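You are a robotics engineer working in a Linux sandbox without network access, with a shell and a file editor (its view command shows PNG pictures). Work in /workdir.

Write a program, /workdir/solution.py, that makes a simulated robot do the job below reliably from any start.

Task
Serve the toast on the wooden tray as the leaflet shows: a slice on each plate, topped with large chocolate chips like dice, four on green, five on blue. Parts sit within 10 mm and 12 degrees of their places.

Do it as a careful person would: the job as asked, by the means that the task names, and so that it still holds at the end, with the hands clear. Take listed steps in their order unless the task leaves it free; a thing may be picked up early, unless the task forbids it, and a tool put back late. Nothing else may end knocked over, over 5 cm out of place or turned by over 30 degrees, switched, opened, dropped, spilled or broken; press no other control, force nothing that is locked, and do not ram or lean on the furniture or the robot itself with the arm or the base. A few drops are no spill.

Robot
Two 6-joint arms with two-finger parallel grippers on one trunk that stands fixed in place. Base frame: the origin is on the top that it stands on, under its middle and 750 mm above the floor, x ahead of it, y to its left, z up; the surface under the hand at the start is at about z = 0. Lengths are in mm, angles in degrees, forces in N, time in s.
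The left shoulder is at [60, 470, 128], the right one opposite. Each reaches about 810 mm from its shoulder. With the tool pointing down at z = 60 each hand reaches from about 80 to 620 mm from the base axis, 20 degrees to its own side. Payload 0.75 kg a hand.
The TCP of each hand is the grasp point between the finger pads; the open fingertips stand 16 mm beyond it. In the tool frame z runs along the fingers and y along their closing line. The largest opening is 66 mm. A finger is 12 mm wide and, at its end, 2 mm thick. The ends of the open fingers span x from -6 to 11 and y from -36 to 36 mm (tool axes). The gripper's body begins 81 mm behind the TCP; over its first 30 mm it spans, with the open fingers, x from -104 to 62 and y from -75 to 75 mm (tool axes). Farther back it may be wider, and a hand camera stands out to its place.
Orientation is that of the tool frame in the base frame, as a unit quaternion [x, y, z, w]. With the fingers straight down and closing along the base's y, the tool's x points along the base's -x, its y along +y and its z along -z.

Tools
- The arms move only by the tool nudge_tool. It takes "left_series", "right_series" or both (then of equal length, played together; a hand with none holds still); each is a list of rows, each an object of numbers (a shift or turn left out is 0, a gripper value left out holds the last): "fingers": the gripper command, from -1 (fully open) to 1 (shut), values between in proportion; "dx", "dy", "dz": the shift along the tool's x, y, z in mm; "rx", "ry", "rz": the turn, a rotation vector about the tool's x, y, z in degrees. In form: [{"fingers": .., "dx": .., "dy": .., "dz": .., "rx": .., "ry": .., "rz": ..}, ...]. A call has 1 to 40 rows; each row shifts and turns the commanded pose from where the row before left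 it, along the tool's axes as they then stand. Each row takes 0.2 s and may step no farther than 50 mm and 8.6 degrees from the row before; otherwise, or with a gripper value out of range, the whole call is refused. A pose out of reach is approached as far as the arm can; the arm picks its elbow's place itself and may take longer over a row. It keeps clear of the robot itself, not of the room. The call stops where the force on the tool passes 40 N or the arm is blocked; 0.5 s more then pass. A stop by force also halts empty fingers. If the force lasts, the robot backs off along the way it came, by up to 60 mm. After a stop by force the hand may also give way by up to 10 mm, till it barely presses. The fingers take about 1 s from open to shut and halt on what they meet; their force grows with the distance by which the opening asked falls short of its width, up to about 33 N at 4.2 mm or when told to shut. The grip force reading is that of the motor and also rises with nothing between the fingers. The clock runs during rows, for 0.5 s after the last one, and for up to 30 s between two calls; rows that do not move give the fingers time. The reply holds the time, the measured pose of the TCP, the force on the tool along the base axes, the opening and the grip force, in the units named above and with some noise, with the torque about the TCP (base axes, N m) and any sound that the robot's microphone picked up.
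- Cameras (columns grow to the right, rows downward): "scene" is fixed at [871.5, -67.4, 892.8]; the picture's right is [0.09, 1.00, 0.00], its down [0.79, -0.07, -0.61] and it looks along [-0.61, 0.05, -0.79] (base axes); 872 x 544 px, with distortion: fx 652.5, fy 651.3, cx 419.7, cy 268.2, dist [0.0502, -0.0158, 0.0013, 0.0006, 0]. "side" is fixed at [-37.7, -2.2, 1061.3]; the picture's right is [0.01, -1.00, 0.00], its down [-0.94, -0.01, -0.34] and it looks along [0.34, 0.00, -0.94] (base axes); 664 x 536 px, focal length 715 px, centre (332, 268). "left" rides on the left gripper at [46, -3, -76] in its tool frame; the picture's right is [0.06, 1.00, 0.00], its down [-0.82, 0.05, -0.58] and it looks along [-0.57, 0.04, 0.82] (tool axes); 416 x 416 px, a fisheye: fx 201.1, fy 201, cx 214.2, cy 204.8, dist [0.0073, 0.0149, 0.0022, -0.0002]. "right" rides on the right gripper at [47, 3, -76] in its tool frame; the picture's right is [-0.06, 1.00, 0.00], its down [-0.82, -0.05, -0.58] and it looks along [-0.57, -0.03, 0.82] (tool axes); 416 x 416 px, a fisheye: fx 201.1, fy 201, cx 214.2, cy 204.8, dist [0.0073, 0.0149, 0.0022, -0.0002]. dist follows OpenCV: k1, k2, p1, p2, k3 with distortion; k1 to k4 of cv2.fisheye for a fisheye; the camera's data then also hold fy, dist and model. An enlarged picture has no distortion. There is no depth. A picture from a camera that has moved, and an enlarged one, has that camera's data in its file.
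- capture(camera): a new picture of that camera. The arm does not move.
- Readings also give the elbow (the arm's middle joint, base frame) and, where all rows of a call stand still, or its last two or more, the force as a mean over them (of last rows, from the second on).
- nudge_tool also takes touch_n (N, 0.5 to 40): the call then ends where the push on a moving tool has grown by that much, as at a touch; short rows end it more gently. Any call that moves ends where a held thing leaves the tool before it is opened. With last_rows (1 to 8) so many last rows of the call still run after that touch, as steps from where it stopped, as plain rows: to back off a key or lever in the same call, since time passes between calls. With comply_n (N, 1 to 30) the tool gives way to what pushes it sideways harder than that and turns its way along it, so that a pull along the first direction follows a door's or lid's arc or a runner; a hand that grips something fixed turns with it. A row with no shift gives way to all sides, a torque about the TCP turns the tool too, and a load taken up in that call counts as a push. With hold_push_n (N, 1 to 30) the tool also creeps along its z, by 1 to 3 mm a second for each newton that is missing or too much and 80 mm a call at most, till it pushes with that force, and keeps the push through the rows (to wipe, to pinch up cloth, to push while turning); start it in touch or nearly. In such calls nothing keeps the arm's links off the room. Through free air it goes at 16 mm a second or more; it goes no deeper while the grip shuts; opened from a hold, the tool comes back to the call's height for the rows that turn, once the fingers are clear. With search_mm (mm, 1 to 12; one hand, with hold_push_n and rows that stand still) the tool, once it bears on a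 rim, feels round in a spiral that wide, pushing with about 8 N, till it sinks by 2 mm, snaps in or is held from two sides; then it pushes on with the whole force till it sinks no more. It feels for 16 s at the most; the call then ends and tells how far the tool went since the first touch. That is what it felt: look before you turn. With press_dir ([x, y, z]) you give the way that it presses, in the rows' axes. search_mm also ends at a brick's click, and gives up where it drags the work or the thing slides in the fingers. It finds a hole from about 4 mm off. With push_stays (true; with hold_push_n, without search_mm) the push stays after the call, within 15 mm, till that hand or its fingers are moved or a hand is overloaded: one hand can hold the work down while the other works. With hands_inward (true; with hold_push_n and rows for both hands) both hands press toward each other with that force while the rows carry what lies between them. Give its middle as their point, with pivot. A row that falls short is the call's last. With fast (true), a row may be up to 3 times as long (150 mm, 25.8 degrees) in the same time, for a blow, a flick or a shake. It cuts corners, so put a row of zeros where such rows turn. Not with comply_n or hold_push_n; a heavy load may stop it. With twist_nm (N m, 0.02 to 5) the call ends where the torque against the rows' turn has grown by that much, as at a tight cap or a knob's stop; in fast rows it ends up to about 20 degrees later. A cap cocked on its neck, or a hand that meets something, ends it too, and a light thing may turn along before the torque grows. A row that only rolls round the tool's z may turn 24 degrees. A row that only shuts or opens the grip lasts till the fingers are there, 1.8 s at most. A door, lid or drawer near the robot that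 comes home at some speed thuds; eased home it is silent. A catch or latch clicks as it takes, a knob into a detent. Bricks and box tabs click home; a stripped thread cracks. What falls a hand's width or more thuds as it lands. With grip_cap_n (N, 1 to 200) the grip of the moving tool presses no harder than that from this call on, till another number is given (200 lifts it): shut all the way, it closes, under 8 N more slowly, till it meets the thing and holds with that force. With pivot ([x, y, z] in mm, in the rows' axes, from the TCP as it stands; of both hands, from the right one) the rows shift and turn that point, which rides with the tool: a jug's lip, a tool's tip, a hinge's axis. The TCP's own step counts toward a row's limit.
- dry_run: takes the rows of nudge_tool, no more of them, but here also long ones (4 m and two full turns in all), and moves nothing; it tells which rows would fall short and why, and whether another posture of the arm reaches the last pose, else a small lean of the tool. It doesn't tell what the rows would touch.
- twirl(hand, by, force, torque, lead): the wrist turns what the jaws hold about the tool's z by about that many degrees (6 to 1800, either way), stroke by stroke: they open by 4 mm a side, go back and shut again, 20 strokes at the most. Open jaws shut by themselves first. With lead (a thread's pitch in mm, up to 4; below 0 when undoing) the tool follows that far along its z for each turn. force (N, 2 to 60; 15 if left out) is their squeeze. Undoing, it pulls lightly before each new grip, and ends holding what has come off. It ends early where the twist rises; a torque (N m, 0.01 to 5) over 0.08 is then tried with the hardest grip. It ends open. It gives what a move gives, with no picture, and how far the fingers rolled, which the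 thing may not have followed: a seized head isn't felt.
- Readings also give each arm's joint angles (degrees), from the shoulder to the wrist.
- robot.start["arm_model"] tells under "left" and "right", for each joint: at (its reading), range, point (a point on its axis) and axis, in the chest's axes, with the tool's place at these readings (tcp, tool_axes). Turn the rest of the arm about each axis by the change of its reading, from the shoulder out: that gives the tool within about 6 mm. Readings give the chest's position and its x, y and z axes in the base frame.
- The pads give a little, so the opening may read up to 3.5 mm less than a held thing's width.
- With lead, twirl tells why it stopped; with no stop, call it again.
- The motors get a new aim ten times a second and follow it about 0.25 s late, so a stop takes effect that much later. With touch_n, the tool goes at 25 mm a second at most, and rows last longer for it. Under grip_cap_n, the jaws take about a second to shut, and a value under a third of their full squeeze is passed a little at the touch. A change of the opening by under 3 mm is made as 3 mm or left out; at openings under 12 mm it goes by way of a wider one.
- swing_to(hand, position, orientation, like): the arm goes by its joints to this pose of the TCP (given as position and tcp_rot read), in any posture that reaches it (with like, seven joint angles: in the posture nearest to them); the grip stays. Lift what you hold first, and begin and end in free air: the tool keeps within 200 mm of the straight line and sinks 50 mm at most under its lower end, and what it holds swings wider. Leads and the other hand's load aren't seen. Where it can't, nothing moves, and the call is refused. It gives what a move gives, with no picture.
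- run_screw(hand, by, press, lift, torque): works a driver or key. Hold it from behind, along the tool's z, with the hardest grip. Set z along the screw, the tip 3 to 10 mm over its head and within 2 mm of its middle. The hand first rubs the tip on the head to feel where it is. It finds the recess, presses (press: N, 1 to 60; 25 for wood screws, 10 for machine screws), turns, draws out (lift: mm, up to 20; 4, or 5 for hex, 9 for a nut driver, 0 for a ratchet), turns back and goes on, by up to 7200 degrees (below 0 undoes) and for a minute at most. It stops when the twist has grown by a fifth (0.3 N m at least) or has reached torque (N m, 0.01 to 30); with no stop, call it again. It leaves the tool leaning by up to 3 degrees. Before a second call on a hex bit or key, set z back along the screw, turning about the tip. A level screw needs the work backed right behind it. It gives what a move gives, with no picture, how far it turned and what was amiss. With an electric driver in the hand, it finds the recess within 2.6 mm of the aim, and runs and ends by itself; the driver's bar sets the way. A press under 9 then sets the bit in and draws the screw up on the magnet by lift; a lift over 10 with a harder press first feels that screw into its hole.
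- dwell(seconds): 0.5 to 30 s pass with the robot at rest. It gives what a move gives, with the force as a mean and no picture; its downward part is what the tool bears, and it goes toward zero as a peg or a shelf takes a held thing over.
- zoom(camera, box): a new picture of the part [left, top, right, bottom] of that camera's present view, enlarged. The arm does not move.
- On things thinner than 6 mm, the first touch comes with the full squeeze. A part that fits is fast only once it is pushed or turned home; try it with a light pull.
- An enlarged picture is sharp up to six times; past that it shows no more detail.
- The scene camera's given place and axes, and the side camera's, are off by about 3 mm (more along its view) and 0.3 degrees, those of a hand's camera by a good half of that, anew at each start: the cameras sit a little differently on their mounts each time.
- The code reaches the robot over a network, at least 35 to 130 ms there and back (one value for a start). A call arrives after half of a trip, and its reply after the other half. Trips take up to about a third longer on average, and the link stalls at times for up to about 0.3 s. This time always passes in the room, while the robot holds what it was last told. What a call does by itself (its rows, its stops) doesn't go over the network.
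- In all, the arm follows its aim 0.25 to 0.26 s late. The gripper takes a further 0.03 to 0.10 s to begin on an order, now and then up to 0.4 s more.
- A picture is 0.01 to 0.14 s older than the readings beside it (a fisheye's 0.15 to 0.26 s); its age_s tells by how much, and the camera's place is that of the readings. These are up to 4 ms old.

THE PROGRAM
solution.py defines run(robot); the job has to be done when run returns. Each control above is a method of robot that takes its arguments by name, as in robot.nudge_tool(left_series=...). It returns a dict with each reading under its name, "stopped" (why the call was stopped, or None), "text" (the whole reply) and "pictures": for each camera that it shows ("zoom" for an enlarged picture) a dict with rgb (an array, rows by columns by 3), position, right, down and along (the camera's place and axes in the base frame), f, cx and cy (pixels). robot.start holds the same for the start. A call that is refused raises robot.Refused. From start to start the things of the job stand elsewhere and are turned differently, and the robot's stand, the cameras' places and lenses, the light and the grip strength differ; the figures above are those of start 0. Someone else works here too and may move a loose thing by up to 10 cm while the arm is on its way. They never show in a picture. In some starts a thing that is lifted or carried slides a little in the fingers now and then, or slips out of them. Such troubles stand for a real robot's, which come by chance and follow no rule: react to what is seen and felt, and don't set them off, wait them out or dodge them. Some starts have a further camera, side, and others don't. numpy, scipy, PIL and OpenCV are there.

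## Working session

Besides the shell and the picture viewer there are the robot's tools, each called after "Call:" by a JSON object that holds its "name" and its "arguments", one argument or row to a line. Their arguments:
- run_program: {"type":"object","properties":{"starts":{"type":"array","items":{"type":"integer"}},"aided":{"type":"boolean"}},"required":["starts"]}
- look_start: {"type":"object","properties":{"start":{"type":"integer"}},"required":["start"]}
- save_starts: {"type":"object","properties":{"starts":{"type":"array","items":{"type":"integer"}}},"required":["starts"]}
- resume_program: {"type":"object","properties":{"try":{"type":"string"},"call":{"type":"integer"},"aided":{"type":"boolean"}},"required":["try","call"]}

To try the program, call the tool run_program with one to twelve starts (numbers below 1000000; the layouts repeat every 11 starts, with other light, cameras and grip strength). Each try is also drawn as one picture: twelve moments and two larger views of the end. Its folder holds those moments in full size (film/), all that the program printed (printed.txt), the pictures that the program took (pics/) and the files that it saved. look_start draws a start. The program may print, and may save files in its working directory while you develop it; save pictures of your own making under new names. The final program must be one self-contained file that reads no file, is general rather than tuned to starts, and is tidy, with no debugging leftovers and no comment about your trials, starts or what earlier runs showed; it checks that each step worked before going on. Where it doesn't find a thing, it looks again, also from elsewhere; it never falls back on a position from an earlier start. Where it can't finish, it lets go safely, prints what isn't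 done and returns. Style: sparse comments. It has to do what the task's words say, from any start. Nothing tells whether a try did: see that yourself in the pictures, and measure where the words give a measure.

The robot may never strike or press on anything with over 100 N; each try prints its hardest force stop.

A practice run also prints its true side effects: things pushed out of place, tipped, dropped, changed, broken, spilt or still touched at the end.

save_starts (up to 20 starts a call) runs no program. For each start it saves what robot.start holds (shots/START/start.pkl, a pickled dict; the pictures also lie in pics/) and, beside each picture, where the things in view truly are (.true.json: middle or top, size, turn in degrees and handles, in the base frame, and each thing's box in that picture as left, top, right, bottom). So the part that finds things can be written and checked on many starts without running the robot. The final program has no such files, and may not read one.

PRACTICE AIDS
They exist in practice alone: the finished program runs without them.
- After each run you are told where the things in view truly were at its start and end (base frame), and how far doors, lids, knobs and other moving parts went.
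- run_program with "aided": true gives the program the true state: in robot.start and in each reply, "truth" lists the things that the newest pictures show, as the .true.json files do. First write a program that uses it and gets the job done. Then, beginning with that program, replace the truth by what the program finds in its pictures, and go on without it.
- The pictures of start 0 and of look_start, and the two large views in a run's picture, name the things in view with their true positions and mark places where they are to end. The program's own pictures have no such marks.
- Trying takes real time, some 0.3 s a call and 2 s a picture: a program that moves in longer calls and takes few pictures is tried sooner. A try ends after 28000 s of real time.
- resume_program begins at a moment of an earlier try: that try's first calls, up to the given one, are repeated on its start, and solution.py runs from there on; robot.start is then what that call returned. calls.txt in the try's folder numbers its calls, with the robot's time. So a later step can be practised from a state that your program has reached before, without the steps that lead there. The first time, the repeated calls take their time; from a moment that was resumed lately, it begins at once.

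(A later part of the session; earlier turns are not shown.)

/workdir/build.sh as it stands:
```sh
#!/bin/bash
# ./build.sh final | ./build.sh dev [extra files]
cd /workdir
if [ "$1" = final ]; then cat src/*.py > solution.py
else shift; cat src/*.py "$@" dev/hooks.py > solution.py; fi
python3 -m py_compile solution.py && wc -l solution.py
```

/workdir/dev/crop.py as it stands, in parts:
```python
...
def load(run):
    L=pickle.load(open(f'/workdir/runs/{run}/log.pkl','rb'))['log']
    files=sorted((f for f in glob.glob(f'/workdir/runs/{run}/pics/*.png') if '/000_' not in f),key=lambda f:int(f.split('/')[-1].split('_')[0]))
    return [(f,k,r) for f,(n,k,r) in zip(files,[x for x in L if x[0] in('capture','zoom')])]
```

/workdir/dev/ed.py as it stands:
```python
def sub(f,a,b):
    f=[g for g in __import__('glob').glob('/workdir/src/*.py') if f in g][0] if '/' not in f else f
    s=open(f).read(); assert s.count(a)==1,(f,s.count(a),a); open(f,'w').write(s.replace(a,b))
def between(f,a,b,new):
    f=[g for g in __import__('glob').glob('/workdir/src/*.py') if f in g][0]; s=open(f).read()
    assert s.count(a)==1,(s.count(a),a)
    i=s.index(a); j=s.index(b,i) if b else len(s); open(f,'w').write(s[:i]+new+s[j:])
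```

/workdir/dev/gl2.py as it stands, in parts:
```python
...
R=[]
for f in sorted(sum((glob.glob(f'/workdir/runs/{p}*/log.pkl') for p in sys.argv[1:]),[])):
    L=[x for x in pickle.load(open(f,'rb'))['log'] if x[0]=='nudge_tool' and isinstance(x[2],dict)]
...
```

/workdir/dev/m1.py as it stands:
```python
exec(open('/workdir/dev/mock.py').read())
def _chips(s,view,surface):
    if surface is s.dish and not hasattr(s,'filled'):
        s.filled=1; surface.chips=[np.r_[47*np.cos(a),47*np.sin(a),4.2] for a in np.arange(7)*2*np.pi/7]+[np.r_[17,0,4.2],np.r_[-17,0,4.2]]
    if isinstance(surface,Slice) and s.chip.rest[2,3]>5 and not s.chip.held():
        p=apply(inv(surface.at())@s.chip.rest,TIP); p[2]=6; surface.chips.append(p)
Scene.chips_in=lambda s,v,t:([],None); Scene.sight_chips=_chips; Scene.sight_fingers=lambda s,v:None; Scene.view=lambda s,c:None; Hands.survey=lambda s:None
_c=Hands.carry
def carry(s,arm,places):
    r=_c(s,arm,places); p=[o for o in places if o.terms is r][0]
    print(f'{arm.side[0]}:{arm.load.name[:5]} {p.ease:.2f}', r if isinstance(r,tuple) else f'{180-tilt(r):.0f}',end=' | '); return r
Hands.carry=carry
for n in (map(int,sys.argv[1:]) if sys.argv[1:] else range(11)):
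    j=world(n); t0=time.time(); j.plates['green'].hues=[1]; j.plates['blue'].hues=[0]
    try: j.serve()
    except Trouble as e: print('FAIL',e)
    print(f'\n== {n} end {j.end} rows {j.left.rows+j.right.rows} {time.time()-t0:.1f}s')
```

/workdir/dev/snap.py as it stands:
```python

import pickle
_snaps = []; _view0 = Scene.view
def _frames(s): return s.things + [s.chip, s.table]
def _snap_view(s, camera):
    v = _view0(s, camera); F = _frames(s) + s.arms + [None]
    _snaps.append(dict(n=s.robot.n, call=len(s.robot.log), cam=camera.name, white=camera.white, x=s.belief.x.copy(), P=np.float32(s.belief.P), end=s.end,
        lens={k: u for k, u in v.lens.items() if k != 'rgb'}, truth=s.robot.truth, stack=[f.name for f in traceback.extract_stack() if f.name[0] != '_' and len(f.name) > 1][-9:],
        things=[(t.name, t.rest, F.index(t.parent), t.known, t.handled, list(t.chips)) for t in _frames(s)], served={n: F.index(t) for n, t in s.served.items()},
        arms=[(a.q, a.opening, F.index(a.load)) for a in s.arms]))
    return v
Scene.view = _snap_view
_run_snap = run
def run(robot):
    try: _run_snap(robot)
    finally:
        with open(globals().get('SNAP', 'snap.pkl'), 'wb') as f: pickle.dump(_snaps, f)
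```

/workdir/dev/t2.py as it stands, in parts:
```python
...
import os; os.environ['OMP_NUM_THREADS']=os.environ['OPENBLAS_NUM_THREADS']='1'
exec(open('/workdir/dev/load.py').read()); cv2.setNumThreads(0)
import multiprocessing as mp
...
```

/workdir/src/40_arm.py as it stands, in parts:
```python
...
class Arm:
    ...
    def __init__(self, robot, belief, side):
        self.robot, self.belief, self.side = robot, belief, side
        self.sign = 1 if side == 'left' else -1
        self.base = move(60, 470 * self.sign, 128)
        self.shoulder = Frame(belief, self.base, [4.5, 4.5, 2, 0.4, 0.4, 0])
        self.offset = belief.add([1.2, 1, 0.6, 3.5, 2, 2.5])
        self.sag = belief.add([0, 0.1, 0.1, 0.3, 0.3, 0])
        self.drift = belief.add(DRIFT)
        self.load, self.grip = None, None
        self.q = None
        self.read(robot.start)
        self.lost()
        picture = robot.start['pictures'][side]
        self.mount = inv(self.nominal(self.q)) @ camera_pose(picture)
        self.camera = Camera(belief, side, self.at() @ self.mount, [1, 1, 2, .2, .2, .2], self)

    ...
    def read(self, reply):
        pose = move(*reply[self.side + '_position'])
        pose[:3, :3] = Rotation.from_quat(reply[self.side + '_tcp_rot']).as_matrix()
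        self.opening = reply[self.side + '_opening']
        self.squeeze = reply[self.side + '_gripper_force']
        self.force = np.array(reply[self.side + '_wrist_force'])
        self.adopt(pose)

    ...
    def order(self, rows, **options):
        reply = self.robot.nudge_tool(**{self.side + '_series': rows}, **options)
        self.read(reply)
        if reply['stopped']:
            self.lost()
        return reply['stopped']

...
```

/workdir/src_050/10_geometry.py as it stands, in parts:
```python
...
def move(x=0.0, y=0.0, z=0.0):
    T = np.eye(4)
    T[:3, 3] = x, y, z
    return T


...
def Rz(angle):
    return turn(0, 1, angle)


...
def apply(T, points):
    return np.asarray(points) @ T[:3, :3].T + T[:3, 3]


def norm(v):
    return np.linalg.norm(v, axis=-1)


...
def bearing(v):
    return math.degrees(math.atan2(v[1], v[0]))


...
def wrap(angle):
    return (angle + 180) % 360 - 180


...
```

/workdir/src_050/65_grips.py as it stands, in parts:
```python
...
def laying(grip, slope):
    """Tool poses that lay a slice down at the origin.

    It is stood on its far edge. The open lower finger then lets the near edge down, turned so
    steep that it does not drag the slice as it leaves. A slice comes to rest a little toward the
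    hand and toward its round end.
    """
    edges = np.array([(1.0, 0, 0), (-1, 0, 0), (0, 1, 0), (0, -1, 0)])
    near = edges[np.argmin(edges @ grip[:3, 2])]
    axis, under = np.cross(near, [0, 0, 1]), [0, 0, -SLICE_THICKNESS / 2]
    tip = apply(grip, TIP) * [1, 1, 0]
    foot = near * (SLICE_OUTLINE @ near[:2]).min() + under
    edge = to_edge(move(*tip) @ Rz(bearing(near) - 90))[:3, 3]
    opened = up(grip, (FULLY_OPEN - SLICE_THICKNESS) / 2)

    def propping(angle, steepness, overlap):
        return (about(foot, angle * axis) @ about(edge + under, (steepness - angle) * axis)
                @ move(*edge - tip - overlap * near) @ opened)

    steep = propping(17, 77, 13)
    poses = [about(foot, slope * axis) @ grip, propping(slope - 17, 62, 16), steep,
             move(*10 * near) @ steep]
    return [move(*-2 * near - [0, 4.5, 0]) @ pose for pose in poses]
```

View /workdir/pics/m.png

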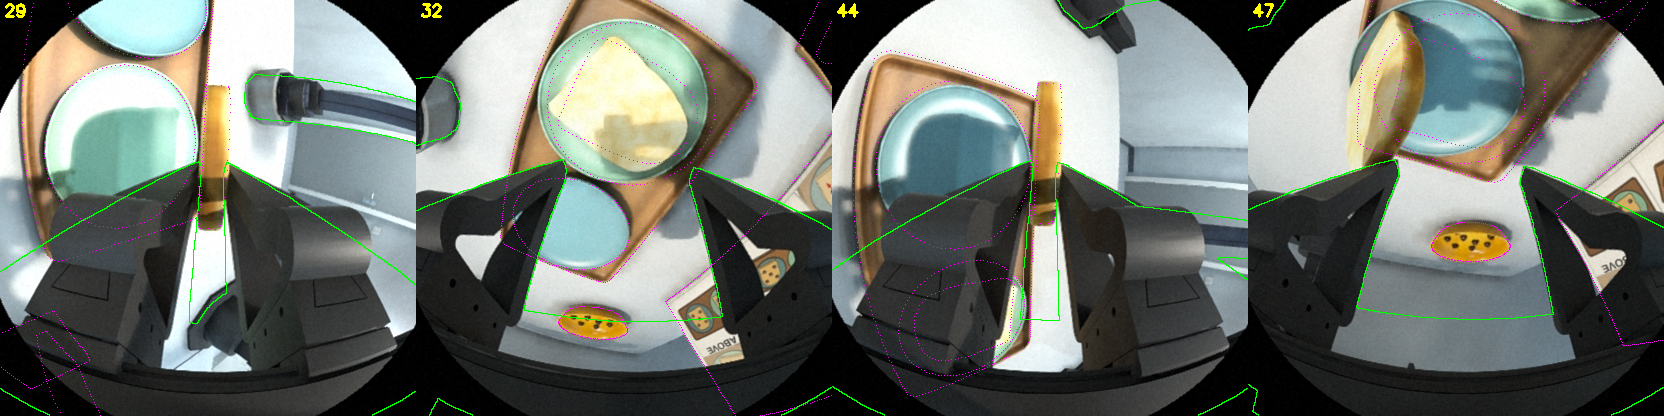

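```bash
cd /workdir && cat > dev/lays.py <<'E'
"""laying statistics from aided logs"""
exec(open('/workdir/dev/load.py').read())
R=[]
for f in sorted(sum((glob.glob(f'/workdir/runs/{p}*/log.pkl') for p in sys.argv[1].split(',')),[])):
    L=pickle.load(open(f,'rb'))['log']; last={}; pend=None; T={}
    for i,(n,k,r) in enumerate(L):
        if not isinstance(r,dict): continue
        if r.get('pictures') and r.get('truth'):
            T=r['truth']
            get=lambda key,p:min((t for t in T if key in t['name']),key=lambda t:norm(np.subtract(t['centre'],p)),default=None)
            if pend:
                side,tool,sl,pl,tr,j=pend; s2,p2=get('slice',pl['centre']),get(pl['name'],0); pend=None
                if not s2 or not p2: continue
                ax=tr['yaw']+90*round((bearing(np.subtract(pl['centre'],sl['centre']))-tr['yaw'])/90); H=Rz(-ax)
                kind='side' if abs(wrap(2*(ax-tr['yaw'])))<90 else 'end '
                F=max(norm(x[2][side+'_wrist_force']) for x in L[j:j+5] if isinstance(x[2],dict))
                R.append((kind,abs(wrap(bearing(tool[:,2])-ax)),f"{f.split('/')[-2].replace('_start','/')} {side[0]} h{wrap(bearing(tool[:,2])-ax):.0f} t{min(sl['tilt'],180-sl['tilt'])} pl{apply(H,np.subtract(p2['centre'],pl['centre']))[:2].round()} sl{apply(H,np.subtract(s2['centre'],p2['centre']))[:2].round()} y{wrap(2*(s2['yaw']-tr['yaw']))/2:.0f} F{F:.0f}".replace('.','')))
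        if n=='nudge_tool':
            for side in('left','right'):
                rows=k.get(side+'_series')
                if rows and abs(rows[0].get('fingers',9)-(1-44/66))<1e-6 and len(rows)==2 and T:
                    tool=move(*r[side+'_position']); tool[:3,:3]=Rotation.from_quat(r[side+'_tcp_rot']).as_matrix()
                    sl=get('slice',tool[:3,3]); pl=sl and get('plate',sl['centre']); tr=get('tray',0)
                    if sl and pl and tr: pend=(side,tool,sl,pl,tr,i)
R.sort()
for kind in('side','end '):
    print(kind); X=[r[2] for r in R if r[0]==kind]
    for i in range(0,len(X),3): print(' | '.join(X[i:i+3]))
E
python3 dev/lays.py 029,032,035,036,048,050
```

```text
side
035/35 l h-156 t54 pl[0 0] sl[-11   5] y9 F6 | 032/0 l h-164 t38 pl[-0 -1] sl[-8  3] y7 F9 | 032/33 l h-165 t38 pl[0 0] sl[2 2] y-3 F8
032/22 l h168 t38 pl[-3 -1] sl[-3  2] y-1 F3 | 032/32 l h171 t38 pl[-0 -1] sl[-8  5] y1 F6 | 029/21 l h172 t38 pl[-1 -1] sl[4 6] y2 F4
032/33 l h173 t37 pl[-1  0] sl[ 3 -2] y-2 F5 | 050/54 l h-174 t37 pl[-1  0] sl[-4 -1] y-2 F3 | 048/43 l h-175 t45 pl[-1  0] sl[ 2 -5] y-1 F8
035/35 l h175 t38 pl[-1 -1] sl[-0  6] y2 F7 | 032/21 l h175 t45 pl[-1  0] sl[-10  -4] y-15 F6 | 050/54 l h176 t38 pl[0 0] sl[2 6] y1 F8
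029/21 l h176 t45 pl[-3  3] sl[-9 -5] y-11 F5 | 032/21 l h177 t38 pl[-0 -1] sl[7 6] y3 F7 | 032/0 l h177 t37 pl[-1  0] sl[-5 -4] y-5 F4
048/43 l h178 t38 pl[0 0] sl[3 4] y1 F7 | 032/22 l h178 t37 pl[-1  0] sl[ 2 -3] y1 F4 | 032/32 l h-179 t45 pl[0 1] sl[-10  -5] y-8 F3
end 
032/34 l h-130 t53 pl[0 0] sl[3 2] y1 F6 | 029/12 l h-130 t53 pl[-2 -0] sl[6 1] y-1 F7 | 050/56 l h-133 t54 pl[-1 -1] sl[4 0] y0 F7
029/23 l h-134 t53 pl[-1 -0] sl[7 1] y1 F8 | 048/45 l h-134 t54 pl[0 0] sl[4 2] y1 F7 | 036/41 l h-140 t45 pl[0 0] sl[7 0] y1 F6
050/64 l h-140 t46 pl[-25   5] sl[-35   9] y-18 F6 | 029/30 l h-140 t45 pl[0 0] sl[8 0] y0 F6 | 050/63 l h-140 t45 pl[0 0] sl[3 1] y2 F6
036/42 l h-140 t46 pl[0 0] sl[7 1] y2 F6 | 029/20 l h-142 t45 pl[0 0] sl[8 1] y0 F7 | 032/31 l h-142 t42 pl[-3 -1] sl[7 0] y1 F6
050/56 l h-150 t53 pl[0 0] sl[ 6 -0] y-1 F5 | 032/34 l h-151 t54 pl[0 0] sl[7 3] y3 F5 | 029/12 l h-152 t54 pl[0 0] sl[ 6 -1] y0 F6
048/45 l h-152 t53 pl[0 0] sl[5 2] y-1 F6 | 029/23 l h-152 t53 pl[0 0] sl[7 1] y2 F4 | 032/31 l h-153 t46 pl[-5  0] sl[-3  0] y-2 F5
036/41 l h-155 t53 pl[-1  0] sl[9 0] y0 F5 | 029/24 l h156 t45 pl[0 0] sl[6 1] y0 F5 | 050/63 l h-157 t45 pl[-1  0] sl[ 6 -1] y-3 F5
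032/24 l h157 t45 pl[0 0] sl[ 8 -1] y-2 F5 | 050/61 l h157 t45 pl[-3  0] sl[7 1] y2 F5 | 048/48 l h157 t53 pl[-1  0] sl[7 1] y0 F6
036/40 l h157 t45 pl[0 0] sl[ 5 -0] y1 F4 | 029/29 l h157 t45 pl[0 0] sl[ 9 -0] y-2 F5 | 048/47 l h157 t54 pl[0 0] sl[8 2] y1 F5
029/26 l h157 t53 pl[-0 -1] sl[4 2] y0 F6 | 029/20 l h-158 t45 pl[0 0] sl[5 0] y1 F5 | 035/37 l h158 t52 pl[0 0] sl[ 7 -0] y-1 F5
036/42 l h-158 t46 pl[0 0] sl[7 2] y1 F5 | 048/46 l h158 t45 pl[0 0] sl[7 3] y3 F5 | 050/64 l h-159 t45 pl[-8 -1] sl[ 6 -5] y-17 F4
050/59 l h159 t53 pl[-6 -2] sl[ 2 -6] y-15 F6 | 029/26 l h159 t45 pl[0 0] sl[ 6 -1] y-1 F6 | 029/30 l h-159 t45 pl[0 0] sl[ 8 -1] y-1 F5
050/62 l h159 t45 pl[-1 -0] sl[1 0] y1 F5 | 050/57 l h160 t45 pl[-2 -0] sl[4 0] y1 F5 | 035/37 l h160 t45 pl[0 0] sl[ 7 -0] y0 F8
035/38 l h160 t45 pl[0 0] sl[7 1] y1 F5 | 048/49 l h160 t38 pl[0 0] sl[7 3] y1 F5 | 029/27 l h161 t38 pl[-2  0] sl[ 6 -5] y-1 F5
029/28 l h161 t44 pl[0 0] sl[ 8 -0] y2 F5 | 029/28 l h161 t37 pl[0 0] sl[5 1] y2 F9 | 050/58 l h161 t53 pl[-3  0] sl[ 2 -0] y-1 F5
029/25 l h161 t53 pl[0 0] sl[ 6 -2] y0 F5 | 050/60 l h162 t37 pl[-1 -0] sl[7 1] y1 F5 | 050/61 l h162 t37 pl[-3  0] sl[7 1] y0 F7
048/48 l h-177 t53 pl[0 0] sl[ 8 -1] y-2 F6 | 050/59 l h-177 t53 pl[-2 -1] sl[ 4 -2] y-9 F7 | 048/46 l h-177 t45 pl[0 0] sl[ 5 -2] y1 F5
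032/24 l h178 t45 pl[0 0] sl[6 2] y0 F7 | 029/24 l h178 t45 pl[0 0] sl[6 0] y-2 F6 | 048/47 l h-178 t53 pl[0 0] sl[9 0] y-2 F6
050/58 l h-178 t53 pl[-1  0] sl[-1  0] y2 F6 | 029/25 l h-178 t53 pl[0 0] sl[ 8 -2] y-1 F6 | 050/57 l h-178 t45 pl[-2  1] sl[ 4 -4] y0 F6
050/62 l h178 t37 pl[0 0] sl[ 5 -3] y-3 F6 | 048/49 l h179 t38 pl[-1 -0] sl[9 0] y0 F5 | 050/60 l h-179 t37 pl[-1 -0] sl[7 3] y4 F7
035/38 l h179 t37 pl[0 0] sl[8 0] y-1 F6 | 029/29 l h-179 t38 pl[0 0] sl[ 3 -1] y3 F6 | 029/27 l h180 t38 pl[-1 -0] sl[ 7 -0] y0 F6
```

```bash
cd /workdir && timeout 280 python3 dev/m1.py 2>&1 | sed 's/r:chip[^|]*| //g; s/l:chip[^|]*| //g' | paste - - > /tmp/m_before.txt; python3 - <<'E'
exec(open('/workdir/dev/ed.py').read())
sub('65_',"move(*10 * near) @ steep]","move(*22 * near) @ steep]")
E
timeout 280 python3 dev/m1.py 2>&1 | sed 's/r:chip[^|]*| //g; s/l:chip[^|]*| //g' | paste - - > /tmp/m_after.txt; cat /tmp/m_before.txt; echo; cat /tmp/m_after.txt
```

```text
l:green 0.82 45 | r:blue  0.54 45 | l:slice 0.43 (0, 45) | l:slice 0.73 (180, 37) | 	== 0 end 180 rows 1703 24.9s
l:green 0.50 45 | r:blue  0.61 45 | l:slice 0.64 (180, 53) | l:slice 0.60 (180, 53) | 	== 1 end 180 rows 1594 28.3s
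l:green 0.51 45 | r:blue  0.42 45 | l:slice 0.79 (0, 45) | l:slice 0.72 (180, 45) | 	== 2 end 180 rows 1607 21.5s
l:green 0.57 45 | r:blue  0.38 45 | l:slice 0.65 (0, 53) | l:slice 0.63 (0, 53) | 	== 3 end 0 rows 1641 23.8s
l:green 0.57 45 | r:blue  0.31 45 | l:slice 0.64 (0, 53) | l:slice 0.63 (0, 53) | 	== 4 end 180 rows 1600 21.8s
l:green 0.56 45 | r:blue  0.55 45 | l:slice 0.73 (180, 45) | l:slice 0.76 (180, 37) | 	== 5 end 0 rows 1739 24.7s
l:green 0.57 45 | r:blue  0.47 45 | l:slice 0.73 (0, 45) | l:slice 0.67 (0, 37) | 	== 6 end 0 rows 1693 20.6s
l:green 0.57 45 | r:blue  0.48 45 | l:slice 0.79 (0, 45) | l:slice 0.73 (180, 37) | 	== 7 end 180 rows 1572 23.7s
l:green 0.52 45 | r:blue  0.52 45 | l:slice 0.74 (180, 45) | l:slice 0.66 (180, 45) | 	== 8 end 0 rows 1626 24.9s
l:green 0.51 45 | r:blue  0.61 45 | l:slice 0.76 (180, 45) | l:slice 0.68 (180, 45) | 	== 9 end 180 rows 1634 23.3s
l:green 0.78 45 | r:blue  0.56 45 | l:slice 0.67 (0, 37) | l:slice 0.64 (180, 45) | 	== 10 end 180 rows 1824 18.3s

l:green 0.82 45 | r:blue  0.54 45 | l:slice 0.43 (0, 45) | l:slice 0.73 (180, 37) | 	== 0 end 180 rows 1707 23.4s
l:green 0.50 45 | r:blue  0.61 45 | l:slice 0.64 (180, 53) | l:slice 0.60 (180, 53) | 	== 1 end 180 rows 1598 26.8s
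l:green 0.51 45 | r:blue  0.42 45 | l:slice 0.78 (0, 45) | l:slice 0.72 (180, 45) | 	== 2 end 180 rows 1611 20.5s
l:green 0.57 45 | r:blue  0.38 45 | l:slice 0.65 (0, 53) | l:slice 0.62 (0, 53) | 	== 3 end 0 rows 1645 22.9s
l:green 0.57 45 | r:blue  0.31 45 | l:slice 0.64 (0, 53) | l:slice 0.63 (0, 53) | 	== 4 end 180 rows 1604 21.4s
l:green 0.56 45 | r:blue  0.55 45 | l:slice 0.79 (0, 45) | l:slice 0.76 (180, 37) | 	== 5 end 0 rows 1722 24.0s
l:green 0.57 45 | r:blue  0.47 45 | l:slice 0.73 (0, 45) | l:slice 0.67 (0, 37) | 	== 6 end 0 rows 1697 20.1s
l:green 0.57 45 | r:blue  0.48 45 | l:slice 0.79 (0, 45) | l:slice 0.73 (180, 37) | 	== 7 end 180 rows 1576 23.4s
l:green 0.52 45 | r:blue  0.52 45 | l:slice 0.74 (180, 45) | l:slice 0.66 (180, 45) | 	== 8 end 0 rows 1631 24.7s
l:green 0.51 45 | r:blue  0.61 45 | l:slice 0.76 (180, 45) | l:slice 0.68 (180, 45) | 	== 9 end 180 rows 1638 23.5s
l:green 0.78 45 | r:blue  0.56 45 | l:slice 0.67 (0, 37) | l:slice 0.64 (180, 45) | 	== 10 end 180 rows 1828 19.1s
```

```bash
cd /workdir; ./build.sh dev dev/talk.py dev/snap.py
```

```text
2152 solution.py
```

Call:
{"name": "run_program", "arguments": {
  "starts": [55,64,107,132,140,143,167,168,187,109],
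  "aided": true
}}

```text
start 55: the program ran to its end; ended at 829 s after 439 calls; force stops 0; side effects: none; picture: runs/056_start55/film.png
truly, at the start (base frame, mm): wooden tray middle [255.0, 17.0, 9.0], turned 22.0 degrees; green plate middle [122.0, 290.0, 10.0], turned 72.0 degrees; toast slice middle [349.0, 329.0, 67.0], turned -109.0 degrees; large chocolate chip middle [478.0, -306.0, 10.0], turned -107.0 degrees; large chocolate chip middle [516.0, -292.0, 10.0], turned -60.0 degrees; large chocolate chip middle [529.0, -254.0, 10.0], turned -13.0 degrees; large chocolate chip middle [507.0, -219.0, 10.0], turned 34.0 degrees; blue plate middle [201.0, -276.0, 10.0], turned 52.0 degrees; toast slice middle [398.0, 312.0, 67.0], turned -109.0 degrees; large chocolate chip middle [466.0, -215.0, 10.0], turned 81.0 degrees; large chocolate chip middle [438.0, -244.0, 10.0], turned 128.0 degrees; large chocolate chip middle [443.0, -285.0, 10.0], turned 175.0 degrees; large chocolate chip middle [492.0, -273.0, 10.0], turned -138.0 degrees; large chocolate chip middle [472.0, -246.0, 10.0], turned -91.0 degrees; leaflet middle [569.0, 83.0, 133.0], turned -91.0 degrees; wide yellow dish middle [482.0, -259.0, 16.0], turned -107.0 degrees
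truly, at the end (base frame, mm): wooden tray middle [255.0, 17.0, 9.0], turned 22.0 degrees; green plate middle [330.0, 49.0, 15.0], turned 60.0 degrees; toast slice middle [333.0, 41.0, 23.0], turned 21.0 degrees; large chocolate chip middle [191.0, 16.0, 35.0], turned -62.0 degrees; large chocolate chip middle [210.0, -33.0, 35.0], turned -15.0 degrees; large chocolate chip middle [179.0, -16.0, 35.0], turned 34.0 degrees; large chocolate chip middle [302.0, 62.0, 35.0], turned 65.0 degrees; blue plate middle [179.0, -13.0, 15.0], turned 71.0 degrees; toast slice middle [178.0, -19.0, 23.0], turned -164.0 degrees; large chocolate chip middle [346.0, 79.0, 34.0], turned 156.0 degrees; large chocolate chip middle [365.0, 31.0, 35.0], turned 126.0 degrees; large chocolate chip middle [146.0, 3.0, 35.0], turned -128.0 degrees; large chocolate chip middle [164.0, -49.0, 35.0], turned -77.0 degrees; large chocolate chip middle [320.0, 10.0, 35.0], turned -46.0 degrees; wooden toast stand middle [373.0, 320.0, 28.0], turned -109.0 degrees; wide yellow dish middle [489.0, -255.0, 16.0], turned -107.0 degrees
The toast is served.
END plate 1.7 slice 4.3/5.8 y-1 z23 chips 4.5/4.2 t1 | plate 1.0 slice 4.3/3.8 y-6 z23 chips 4.8/3.5 t1
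calls 439 pics 86 time 828.2

start 64: the program ran to its end; ended at 738 s after 414 calls; force stops 0; side effects: none; picture: runs/056_start64/film.png
truly, at the start (base frame, mm): wooden tray middle [242.0, 9.0, 9.0], turned 90.0 degrees; green plate middle [222.0, 350.0, 10.0], turned -117.0 degrees; toast slice middle [372.0, 300.0, 67.0], turned -85.0 degrees; large chocolate chip middle [403.0, -388.0, 10.0], turned -70.0 degrees; large chocolate chip middle [426.0, -354.0, 10.0], turned -23.0 degrees; large chocolate chip middle [413.0, -315.0, 10.0], turned 24.0 degrees; large chocolate chip middle [375.0, -301.0, 10.0], turned 71.0 degrees; blue plate middle [62.0, -269.0, 10.0], turned 97.0 degrees; toast slice middle [424.0, 304.0, 67.0], turned -85.0 degrees; large chocolate chip middle [340.0, -322.0, 10.0], turned 118.0 degrees; large chocolate chip middle [334.0, -362.0, 10.0], turned 165.0 degrees; large chocolate chip middle [362.0, -392.0, 10.0], turned -148.0 degrees; large chocolate chip middle [395.0, -353.0, 10.0], turned -101.0 degrees; large chocolate chip middle [363.0, -343.0, 10.0], turned -54.0 degrees; wooden toast stand middle [398.0, 302.0, 28.0], turned -85.0 degrees; wide yellow dish middle [379.0, -348.0, 16.0], turned -70.0 degrees
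truly, at the end (base frame, mm): wooden tray middle [242.0, 9.0, 9.0], turned 90.0 degrees; green plate middle [239.0, 90.0, 15.0], turned 171.0 degrees; toast slice middle [248.0, -71.0, 23.0], turned -89.0 degrees; large chocolate chip middle [272.0, -49.0, 35.0], turned -28.0 degrees; large chocolate chip middle [246.0, -73.0, 35.0], turned 21.0 degrees; large chocolate chip middle [219.0, -96.0, 34.0], turned 68.0 degrees; large chocolate chip middle [272.0, 114.0, 35.0], turned 175.0 degrees; blue plate middle [240.0, -72.0, 15.0], turned 57.0 degrees; toast slice middle [249.0, 88.0, 23.0], turned -89.0 degrees; large chocolate chip middle [273.0, 65.0, 36.0], turned -138.0 degrees; large chocolate chip middle [216.0, -48.0, 35.0], turned -137.0 degrees; large chocolate chip middle [271.0, -95.0, 35.0], turned -104.0 degrees; large chocolate chip middle [220.0, 65.0, 35.0], turned -11.0 degrees; large chocolate chip middle [218.0, 115.0, 34.0], turned 65.0 degrees; wide yellow dish middle [382.0, -345.0, 16.0], turned -71.0 degrees; wooden toast stand middle [397.0, 302.0, 28.0], turned -85.0 degrees
green plate on the tray: the green plate has moved; looking again
The toast is served.
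END plate 3.0 slice 4.7/7.6 y1 z23 chips 5.1/3.6 t1 | plate 2.0 slice 3.4/5.4 y1 z23 chips 4.1/2.4 t1
calls 414 pics 84 time 737.8

start 107: the program ran to its end; ended at 67 s after 46 calls; force stops 0; side effects: none; picture: runs/056_start107/film.png
truly, at the start (base frame, mm): wooden tray middle [245.0, 0.0, 9.0], turned -90.0 degrees; green plate middle [18.0, 178.0, 10.0], turned -17.0 degrees; toast slice middle [334.0, 283.0, 67.0], turned -94.0 degrees; large chocolate chip middle [378.0, -335.0, 10.0], turned -81.0 degrees; large chocolate chip middle [407.0, -305.0, 10.0], turned -34.0 degrees; large chocolate chip middle [402.0, -265.0, 10.0], turned 13.0 degrees; large chocolate chip middle [367.0, -244.0, 10.0], turned 60.0 degrees; blue plate middle [123.0, -274.0, 10.0], turned 179.0 degrees; toast slice middle [386.0, 280.0, 67.0], turned -94.0 degrees; large chocolate chip middle [329.0, -257.0, 10.0], turned 107.0 degrees; large chocolate chip middle [316.0, -296.0, 10.0], turned 154.0 degrees; large chocolate chip middle [338.0, -330.0, 10.0], turned -159.0 degrees; large chocolate chip middle [377.0, -299.0, 10.0], turned -112.0 degrees; large chocolate chip middle [347.0, -282.0, 10.0], turned -65.0 degrees; wooden toast stand middle [360.0, 281.0, 28.0], turned -94.0 degrees; wide yellow dish middle [362.0, -290.0, 16.0], turned -81.0 degrees
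truly, at the end (base frame, mm): wooden tray middle [245.0, 0.0, 9.0], turned -90.0 degrees; green plate middle [18.0, 178.0, 10.0], turned -17.0 degrees; toast slice middle [334.0, 283.0, 67.0], turned -94.0 degrees; large chocolate chip middle [378.0, -335.0, 10.0], turned -81.0 degrees; large chocolate chip middle [407.0, -305.0, 10.0], turned -34.0 degrees; large chocolate chip middle [402.0, -265.0, 10.0], turned 13.0 degrees; large chocolate chip middle [367.0, -244.0, 10.0], turned 60.0 degrees; blue plate middle [123.0, -274.0, 10.0], turned 179.0 degrees; toast slice middle [386.0, 280.0, 67.0], turned -94.0 degrees; large chocolate chip middle [329.0, -257.0, 10.0], turned 107.0 degrees; large chocolate chip middle [316.0, -296.0, 10.0], turned 154.0 degrees; large chocolate chip middle [338.0, -330.0, 10.0], turned -159.0 degrees; large chocolate chip middle [377.0, -299.0, 10.0], turned -112.0 degrees; large chocolate chip middle [347.0, -282.0, 10.0], turned -65.0 degrees; wooden toast stand middle [360.0, 281.0, 28.0], turned -94.0 degrees; wide yellow dish middle [362.0, -290.0, 16.0], turned -81.0 degrees
Stopped: not found: blue plate
Not done: green plate on the tray, blue plate on the tray, slice on the green plate, slice on the blue plate, chip 1 on green, chip 2 on green, chip 3 on green, chip 4 on green, chip 1 on blue, chip 2 on blue, chip 3 on blue, chip 4 on blue, chip 5 on blue
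END plate 344.4 slice 375.4/330.5 y176 z67 chips 239.1/556.4 t0 | plate 375.4 slice 221.8/594.9 y176 z67 chips 379.5/556.4 t0
calls 46 pics 26 time 66.3

start 132: the program ran to its end; ended at 814 s after 446 calls; force stops 0; side effects: none; picture: runs/056_start132/film.png
truly, at the start (base frame, mm): wooden tray middle [255.0, 17.0, 9.0], turned 22.0 degrees; green plate middle [122.0, 290.0, 10.0], turned 72.0 degrees; toast slice middle [349.0, 329.0, 67.0], turned -109.0 degrees; large chocolate chip middle [478.0, -306.0, 10.0], turned -107.0 degrees; large chocolate chip middle [516.0, -292.0, 10.0], turned -60.0 degrees; large chocolate chip middle [529.0, -254.0, 10.0], turned -13.0 degrees; large chocolate chip middle [507.0, -219.0, 10.0], turned 34.0 degrees; blue plate middle [201.0, -276.0, 10.0], turned 52.0 degrees; toast slice middle [398.0, 312.0, 67.0], turned -109.0 degrees; large chocolate chip middle [466.0, -215.0, 10.0], turned 81.0 degrees; large chocolate chip middle [438.0, -244.0, 10.0], turned 128.0 degrees; large chocolate chip middle [443.0, -285.0, 10.0], turned 175.0 degrees; large chocolate chip middle [492.0, -273.0, 10.0], turned -138.0 degrees; large chocolate chip middle [472.0, -246.0, 10.0], turned -91.0 degrees; wide yellow dish middle [482.0, -259.0, 16.0], turned -107.0 degrees; leaflet middle [569.0, 83.0, 133.0], turned -91.0 degrees
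truly, at the end (base frame, mm): wooden tray middle [255.0, 17.0, 9.0], turned 22.0 degrees; green plate middle [328.0, 47.0, 15.0], turned 66.0 degrees; toast slice middle [327.0, 43.0, 23.0], turned 29.0 degrees; large chocolate chip middle [168.0, -48.0, 35.0], turned -46.0 degrees; large chocolate chip middle [361.0, 30.0, 34.0], turned -13.0 degrees; large chocolate chip middle [212.0, -30.0, 35.0], turned 29.0 degrees; large chocolate chip middle [181.0, -13.0, 35.0], turned 78.0 degrees; blue plate middle [181.0, -13.0, 15.0], turned 63.0 degrees; toast slice middle [182.0, -15.0, 23.0], turned -162.0 degrees; large chocolate chip middle [294.0, 59.0, 35.0], turned 111.0 degrees; large chocolate chip middle [150.0, 4.0, 35.0], turned 175.0 degrees; large chocolate chip middle [198.0, 20.0, 35.0], turned -138.0 degrees; large chocolate chip middle [316.0, 10.0, 35.0], turned -92.0 degrees; large chocolate chip middle [337.0, 81.0, 35.0], turned -82.0 degrees; wooden toast stand middle [373.0, 321.0, 28.0], turned -109.0 degrees; wide yellow dish middle [489.0, -258.0, 16.0], turned -107.0 degrees
The toast is served.
END plate 2.1 slice 4.5/2.8 y7 z23 chips 5.8/3.6 t1 | plate 1.2 slice 1.4/0.6 y-4 z23 chips 6.0/2.8 t0
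calls 446 pics 91 time 813.6

start 140: the program ran to its end; ended at 794 s after 430 calls; force stops 0; side effects: none; picture: runs/056_start140/film.png
truly, at the start (base frame, mm): wooden tray middle [245.0, 0.0, 9.0], turned -90.0 degrees; green plate middle [18.0, 178.0, 10.0], turned -17.0 degrees; toast slice middle [334.0, 283.0, 67.0], turned -94.0 degrees; large chocolate chip middle [378.0, -335.0, 10.0], turned -81.0 degrees; large chocolate chip middle [407.0, -305.0, 10.0], turned -34.0 degrees; large chocolate chip middle [402.0, -265.0, 10.0], turned 13.0 degrees; large chocolate chip middle [367.0, -244.0, 10.0], turned 60.0 degrees; blue plate middle [123.0, -274.0, 10.0], turned 179.0 degrees; toast slice middle [386.0, 280.0, 67.0], turned -94.0 degrees; large chocolate chip middle [329.0, -257.0, 10.0], turned 107.0 degrees; large chocolate chip middle [316.0, -296.0, 10.0], turned 154.0 degrees; large chocolate chip middle [338.0, -330.0, 10.0], turned -159.0 degrees; large chocolate chip middle [377.0, -299.0, 10.0], turned -112.0 degrees; large chocolate chip middle [347.0, -282.0, 10.0], turned -65.0 degrees; wide yellow dish middle [362.0, -290.0, 16.0], turned -81.0 degrees; leaflet middle [572.0, 28.0, 133.0], turned -90.0 degrees
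truly, at the end (base frame, mm): wooden tray middle [244.0, 0.0, 9.0], turned -90.0 degrees; green plate middle [239.0, 80.0, 15.0], turned -45.0 degrees; toast slice middle [248.0, 80.0, 23.0], turned -88.0 degrees; large chocolate chip middle [273.0, 104.0, 35.0], turned -94.0 degrees; large chocolate chip middle [218.0, 105.0, 34.0], turned 88.0 degrees; large chocolate chip middle [217.0, 55.0, 35.0], turned 58.0 degrees; large chocolate chip middle [242.0, -80.0, 35.0], turned 88.0 degrees; blue plate middle [238.0, -80.0, 15.0], turned -121.0 degrees; toast slice middle [245.0, -79.0, 23.0], turned -92.0 degrees; large chocolate chip middle [274.0, -58.0, 35.0], turned 136.0 degrees; large chocolate chip middle [218.0, -56.0, 35.0], turned -177.0 degrees; large chocolate chip middle [217.0, -103.0, 35.0], turned -113.0 degrees; large chocolate chip middle [271.0, 54.0, 36.0], turned -37.0 degrees; large chocolate chip middle [271.0, -105.0, 35.0], turned -36.0 degrees; wooden toast stand middle [359.0, 281.0, 28.0], turned -94.0 degrees; wide yellow dish middle [365.0, -289.0, 16.0], turned -81.0 degrees
The toast is served.
END plate 5.1 slice 1.6/6.3 y2 z23 chips 3.0/3.6 t1 | plate 6.1 slice 2.6/4.4 y-2 z23 chips 3.2/4.4 t1
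calls 430 pics 86 time 793.5

start 143: the program ran to its end; ended at 799 s after 442 calls; force stops 0; side effects: none; picture: runs/056_start143/film.png
truly, at the start (base frame, mm): wooden tray middle [255.0, 17.0, 9.0], turned 22.0 degrees; green plate middle [122.0, 290.0, 10.0], turned 72.0 degrees; toast slice middle [349.0, 329.0, 67.0], turned -109.0 degrees; large chocolate chip middle [478.0, -306.0, 10.0], turned -107.0 degrees; large chocolate chip middle [516.0, -292.0, 10.0], turned -60.0 degrees; large chocolate chip middle [529.0, -253.0, 10.0], turned -13.0 degrees; large chocolate chip middle [507.0, -219.0, 10.0], turned 34.0 degrees; blue plate middle [201.0, -276.0, 10.0], turned 52.0 degrees; toast slice middle [398.0, 312.0, 67.0], turned -109.0 degrees; large chocolate chip middle [466.0, -215.0, 10.0], turned 81.0 degrees; large chocolate chip middle [438.0, -244.0, 10.0], turned 128.0 degrees; large chocolate chip middle [443.0, -285.0, 10.0], turned 175.0 degrees; large chocolate chip middle [492.0, -273.0, 10.0], turned -138.0 degrees; large chocolate chip middle [472.0, -246.0, 10.0], turned -91.0 degrees; leaflet middle [569.0, 83.0, 133.0], turned -91.0 degrees; wide yellow dish middle [482.0, -259.0, 16.0], turned -107.0 degrees
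truly, at the end (base frame, mm): wooden tray middle [255.0, 17.0, 9.0], turned 22.0 degrees; green plate middle [330.0, 43.0, 15.0], turned 63.0 degrees; toast slice middle [181.0, -15.0, 23.0], turned -162.0 degrees; large chocolate chip middle [166.0, -48.0, 35.0], turned -47.0 degrees; large chocolate chip middle [367.0, 34.0, 35.0], turned -14.0 degrees; large chocolate chip middle [194.0, 19.0, 35.0], turned 32.0 degrees; large chocolate chip middle [148.0, 4.0, 35.0], turned 83.0 degrees; blue plate middle [181.0, -12.0, 15.0], turned 40.0 degrees; toast slice middle [334.0, 43.0, 23.0], turned 26.0 degrees; large chocolate chip middle [300.0, 61.0, 35.0], turned 103.0 degrees; large chocolate chip middle [180.0, -12.0, 35.0], turned 173.0 degrees; large chocolate chip middle [211.0, -31.0, 35.0], turned -138.0 degrees; large chocolate chip middle [320.0, 11.0, 34.0], turned -91.0 degrees; large chocolate chip middle [343.0, 81.0, 36.0], turned -89.0 degrees; wooden toast stand middle [373.0, 321.0, 28.0], turned -109.0 degrees; wide yellow dish middle [484.0, -257.0, 16.0], turned -106.0 degrees
blue plate on the tray: the blue plate has moved; looking again
The toast is served.
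END plate 4.3 slice 3.4/3.7 y4 z23 chips 5.3/3.1 t1 | plate 1.7 slice 0.9/0.9 y-4 z23 chips 2.6/2.5 t0
calls 442 pics 96 time 799.2

start 167: the program ran to its end; ended at 66 s after 46 calls; force stops 0; side effects: none; picture: runs/056_start167/film.png
truly, at the start (base frame, mm): wooden tray middle [287.0, 28.0, 9.0], turned 177.0 degrees; green plate middle [172.0, 271.0, 10.0], turned -28.0 degrees; toast slice middle [374.0, 240.0, 67.0], turned -90.0 degrees; large chocolate chip middle [486.0, -421.0, 10.0], turned -115.0 degrees; large chocolate chip middle [526.0, -413.0, 10.0], turned -68.0 degrees; large chocolate chip middle [544.0, -376.0, 10.0], turned -21.0 degrees; large chocolate chip middle [527.0, -339.0, 10.0], turned 26.0 degrees; blue plate middle [150.0, -197.0, 10.0], turned 11.0 degrees; toast slice middle [426.0, 239.0, 67.0], turned -90.0 degrees; large chocolate chip middle [487.0, -329.0, 10.0], turned 73.0 degrees; large chocolate chip middle [455.0, -354.0, 10.0], turned 120.0 degrees; large chocolate chip middle [454.0, -395.0, 10.0], turned 167.0 degrees; large chocolate chip middle [504.0, -390.0, 10.0], turned -146.0 degrees; large chocolate chip middle [489.0, -360.0, 10.0], turned -99.0 degrees; wooden toast stand middle [400.0, 239.0, 28.0], turned -90.0 degrees; wide yellow dish middle [497.0, -375.0, 16.0], turned -115.0 degrees
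truly, at the end (base frame, mm): wooden tray middle [287.0, 28.0, 9.0], turned 177.0 degrees; green plate middle [172.0, 271.0, 10.0], turned -28.0 degrees; toast slice middle [374.0, 240.0, 67.0], turned -90.0 degrees; large chocolate chip middle [486.0, -421.0, 10.0], turned -115.0 degrees; large chocolate chip middle [526.0, -413.0, 10.0], turned -68.0 degrees; large chocolate chip middle [544.0, -376.0, 10.0], turned -21.0 degrees; large chocolate chip middle [527.0, -339.0, 10.0], turned 26.0 degrees; blue plate middle [150.0, -197.0, 10.0], turned 11.0 degrees; toast slice middle [426.0, 239.0, 67.0], turned -90.0 degrees; large chocolate chip middle [487.0, -329.0, 10.0], turned 73.0 degrees; large chocolate chip middle [455.0, -354.0, 10.0], turned 120.0 degrees; large chocolate chip middle [454.0, -395.0, 10.0], turned 167.0 degrees; large chocolate chip middle [504.0, -390.0, 10.0], turned -146.0 degrees; large chocolate chip middle [489.0, -360.0, 10.0], turned -99.0 degrees; wide yellow dish middle [497.0, -375.0, 16.0], turned -115.0 degrees; wooden toast stand middle [400.0, 239.0, 28.0], turned -90.0 degrees
Stopped: not found: blue plate
Not done: green plate on the tray, blue plate on the tray, slice on the green plate, slice on the blue plate, chip 1 on green, chip 2 on green, chip 3 on green, chip 4 on green, chip 1 on blue, chip 2 on blue, chip 3 on blue, chip 4 on blue, chip 5 on blue
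END plate 241.2 slice 264.9/201.7 y-87 z67 chips 493.7/609.9 t0 | plate 310.2 slice 213.6/489.8 y-87 z67 chips 406.5/609.9 t0
calls 46 pics 26 time 65.7

start 168: the program ran to its end; ended at 753 s after 429 calls; force stops 0; side effects: none; picture: runs/056_start168/film.png
truly, at the start (base frame, mm): wooden tray middle [260.0, -45.0, 9.0], turned 4.0 degrees; green plate middle [208.0, 301.0, 10.0], turned -27.0 degrees; toast slice middle [404.0, 253.0, 67.0], turned -122.0 degrees; large chocolate chip middle [477.0, -318.0, 10.0], turned -102.0 degrees; large chocolate chip middle [514.0, -301.0, 10.0], turned -55.0 degrees; large chocolate chip middle [524.0, -262.0, 10.0], turned -8.0 degrees; large chocolate chip middle [499.0, -229.0, 10.0], turned 39.0 degrees; blue plate middle [278.0, -294.0, 10.0], turned -94.0 degrees; toast slice middle [448.0, 225.0, 67.0], turned -122.0 degrees; large chocolate chip middle [459.0, -228.0, 10.0], turned 86.0 degrees; large chocolate chip middle [433.0, -260.0, 10.0], turned 133.0 degrees; large chocolate chip middle [441.0, -300.0, 10.0], turned 180.0 degrees; large chocolate chip middle [489.0, -284.0, 10.0], turned -133.0 degrees; large chocolate chip middle [467.0, -258.0, 10.0], turned -86.0 degrees; wooden toast stand middle [426.0, 239.0, 28.0], turned -122.0 degrees; wide yellow dish middle [478.0, -271.0, 16.0], turned -102.0 degrees
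truly, at the end (base frame, mm): wooden tray middle [260.0, -45.0, 9.0], turned 4.0 degrees; green plate middle [183.0, -51.0, 15.0], turned -23.0 degrees; toast slice middle [183.0, -46.0, 23.0], turned -176.0 degrees; large chocolate chip middle [339.0, -41.0, 35.0], turned -72.0 degrees; large chocolate chip middle [209.0, -75.0, 35.0], turned 5.0 degrees; large chocolate chip middle [365.0, -66.0, 35.0], turned 23.0 degrees; large chocolate chip middle [320.0, -70.0, 35.0], turned 70.0 degrees; blue plate middle [341.0, -46.0, 15.0], turned -69.0 degrees; toast slice middle [341.0, -39.0, 23.0], turned -176.0 degrees; large chocolate chip middle [153.0, -23.0, 35.0], turned 147.0 degrees; large chocolate chip middle [361.0, -12.0, 35.0], turned 151.0 degrees; large chocolate chip middle [313.0, -16.0, 35.0], turned -154.0 degrees; large chocolate chip middle [159.0, -77.0, 35.0], turned -75.0 degrees; large chocolate chip middle [203.0, -20.0, 35.0], turned -40.0 degrees; wooden toast stand middle [425.0, 240.0, 28.0], turned -122.0 degrees; wide yellow dish middle [483.0, -270.0, 16.0], turned -102.0 degrees
The toast is served.
END plate 3.8 slice 4.4/2.3 y0 z23 chips 4.1/4.4 t0 | plate 6.7 slice 2.4/4.3 y0 z23 chips 2.7/2.5 t1
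calls 429 pics 91 time 752.9

start 187: the program ran to its end; ended at 1063 s after 623 calls; force stops 0; side effects: dt toast0 broken; picture: runs/056_start187/film.png
truly, at the start (base frame, mm): wooden tray middle [255.0, 17.0, 9.0], turned 22.0 degrees; green plate middle [122.0, 290.0, 10.0], turned 72.0 degrees; toast slice middle [349.0, 329.0, 67.0], turned -109.0 degrees; large chocolate chip middle [478.0, -306.0, 10.0], turned -107.0 degrees; large chocolate chip middle [516.0, -292.0, 10.0], turned -60.0 degrees; large chocolate chip middle [529.0, -253.0, 10.0], turned -13.0 degrees; large chocolate chip middle [507.0, -219.0, 10.0], turned 34.0 degrees; blue plate middle [201.0, -276.0, 10.0], turned 52.0 degrees; toast slice middle [398.0, 312.0, 67.0], turned -109.0 degrees; large chocolate chip middle [466.0, -215.0, 10.0], turned 81.0 degrees; large chocolate chip middle [438.0, -244.0, 10.0], turned 128.0 degrees; large chocolate chip middle [443.0, -285.0, 10.0], turned 175.0 degrees; large chocolate chip middle [492.0, -273.0, 10.0], turned -138.0 degrees; large chocolate chip middle [472.0, -246.0, 10.0], turned -91.0 degrees; leaflet middle [569.0, 83.0, 133.0], turned -91.0 degrees; wide yellow dish middle [482.0, -259.0, 16.0], turned -107.0 degrees
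truly, at the end (base frame, mm): wooden tray middle [267.0, 19.0, 9.0], turned 21.0 degrees; green plate middle [345.0, 51.0, 15.0], turned 117.0 degrees; toast slice middle [344.0, 48.0, 23.0], turned 16.0 degrees; large chocolate chip middle [330.0, 11.0, 32.0], turned -75.0 degrees; large chocolate chip middle [312.0, 67.0, 32.0], turned -15.0 degrees; large chocolate chip middle [194.0, -12.0, 35.0], turned 32.0 degrees; large chocolate chip middle [222.0, -28.0, 34.0], turned 107.0 degrees; blue plate middle [194.0, -11.0, 15.0], turned 64.0 degrees; toast slice middle [193.0, -14.0, 23.0], turned -163.0 degrees; large chocolate chip middle [177.0, -44.0, 35.0], turned 126.0 degrees; large chocolate chip middle [159.0, 7.0, 35.0], turned -171.0 degrees; large chocolate chip middle [376.0, 30.0, 32.0], turned -106.0 degrees; large chocolate chip middle [356.0, 82.0, 32.0], turned -152.0 degrees; large chocolate chip middle [205.0, 22.0, 35.0], turned -53.0 degrees; wooden toast stand middle [373.0, 320.0, 28.0], turned -109.0 degrees; wide yellow dish middle [481.0, -262.0, 16.0], turned -107.0 degrees
STOPPED 117 stopped in row 8 (left hand): the held thing left the tool; the commanded pose is now the measured one
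slice on the green plate: stopped in row 8 (left hand): the held thing left the tool; the commanded pose is now the measured one; looking again
STOPPED 140 stopped in row 2 (left hand): the held thing left the tool; the commanded pose is now the measured one
slice on the green plate: stopped in row 2 (left hand): the held thing left the tool; the commanded pose is now the measured one; looking again
slice on the green plate: the slice has slipped out; looking again
The toast is served.
END plate 3.8 slice 2.5/1.8 y-5 z23 chips 3.2/7.4 t1 | plate 2.8 slice 1.6/1.8 y-4 z23 chips 3.3/2.5 t1
calls 623 pics 113 time 1062.4

start 109: the program ran to its end; ended at 747 s after 394 calls; force stops 0; side effects: none; picture: runs/056_start109/film.png
truly, at the start (base frame, mm): wooden tray middle [266.0, -14.0, 9.0], turned 21.0 degrees; green plate middle [173.0, 266.0, 10.0], turned -68.0 degrees; toast slice middle [408.0, 273.0, 67.0], turned -107.0 degrees; large chocolate chip middle [487.0, -388.0, 10.0], turned -119.0 degrees; large chocolate chip middle [527.0, -382.0, 10.0], turned -72.0 degrees; large chocolate chip middle [548.0, -347.0, 10.0], turned -25.0 degrees; large chocolate chip middle [534.0, -309.0, 10.0], turned 22.0 degrees; blue plate middle [243.0, -429.0, 10.0], turned -146.0 degrees; toast slice middle [458.0, 258.0, 67.0], turned -107.0 degrees; large chocolate chip middle [495.0, -296.0, 10.0], turned 69.0 degrees; large chocolate chip middle [461.0, -319.0, 10.0], turned 116.0 degrees; large chocolate chip middle [457.0, -360.0, 10.0], turned 163.0 degrees; large chocolate chip middle [507.0, -358.0, 10.0], turned -150.0 degrees; large chocolate chip middle [494.0, -327.0, 10.0], turned -103.0 degrees; wooden toast stand middle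 [433.0, 266.0, 28.0], turned -107.0 degrees; wide yellow dish middle [501.0, -343.0, 16.0], turned -119.0 degrees
truly, at the end (base frame, mm): wooden tray middle [266.0, -14.0, 9.0], turned 21.0 degrees; green plate middle [342.0, 15.0, 15.0], turned -86.0 degrees; toast slice middle [345.0, 14.0, 23.0], turned 25.0 degrees; large chocolate chip middle [203.0, -12.0, 35.0], turned -60.0 degrees; large chocolate chip middle [223.0, -63.0, 35.0], turned -12.0 degrees; large chocolate chip middle [194.0, -47.0, 35.0], turned 48.0 degrees; large chocolate chip middle [309.0, 31.0, 35.0], turned 82.0 degrees; blue plate middle [191.0, -43.0, 15.0], turned 85.0 degrees; toast slice middle [194.0, -50.0, 23.0], turned -159.0 degrees; large chocolate chip middle [353.0, 50.0, 35.0], turned 128.0 degrees; large chocolate chip middle [375.0, 0.0, 35.0], turned 131.0 degrees; large chocolate chip middle [158.0, -29.0, 34.0], turned -138.0 degrees; large chocolate chip middle [179.0, -79.0, 35.0], turned -91.0 degrees; large chocolate chip middle [330.0, -19.0, 34.0], turned -63.0 degrees; wooden toast stand middle [433.0, 266.0, 28.0], turned -107.0 degrees; wide yellow dish middle [502.0, -343.0, 16.0], turned -119.0 degrees
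The toast is served.
END plate 0.4 slice 2.8/2.4 y4 z23 chips 2.0/3.6 t1 | plate 0.6 slice 5.2/4.9 y0 z23 chips 5.4/3.5 t1
calls 394 pics 80 time 746.9
```

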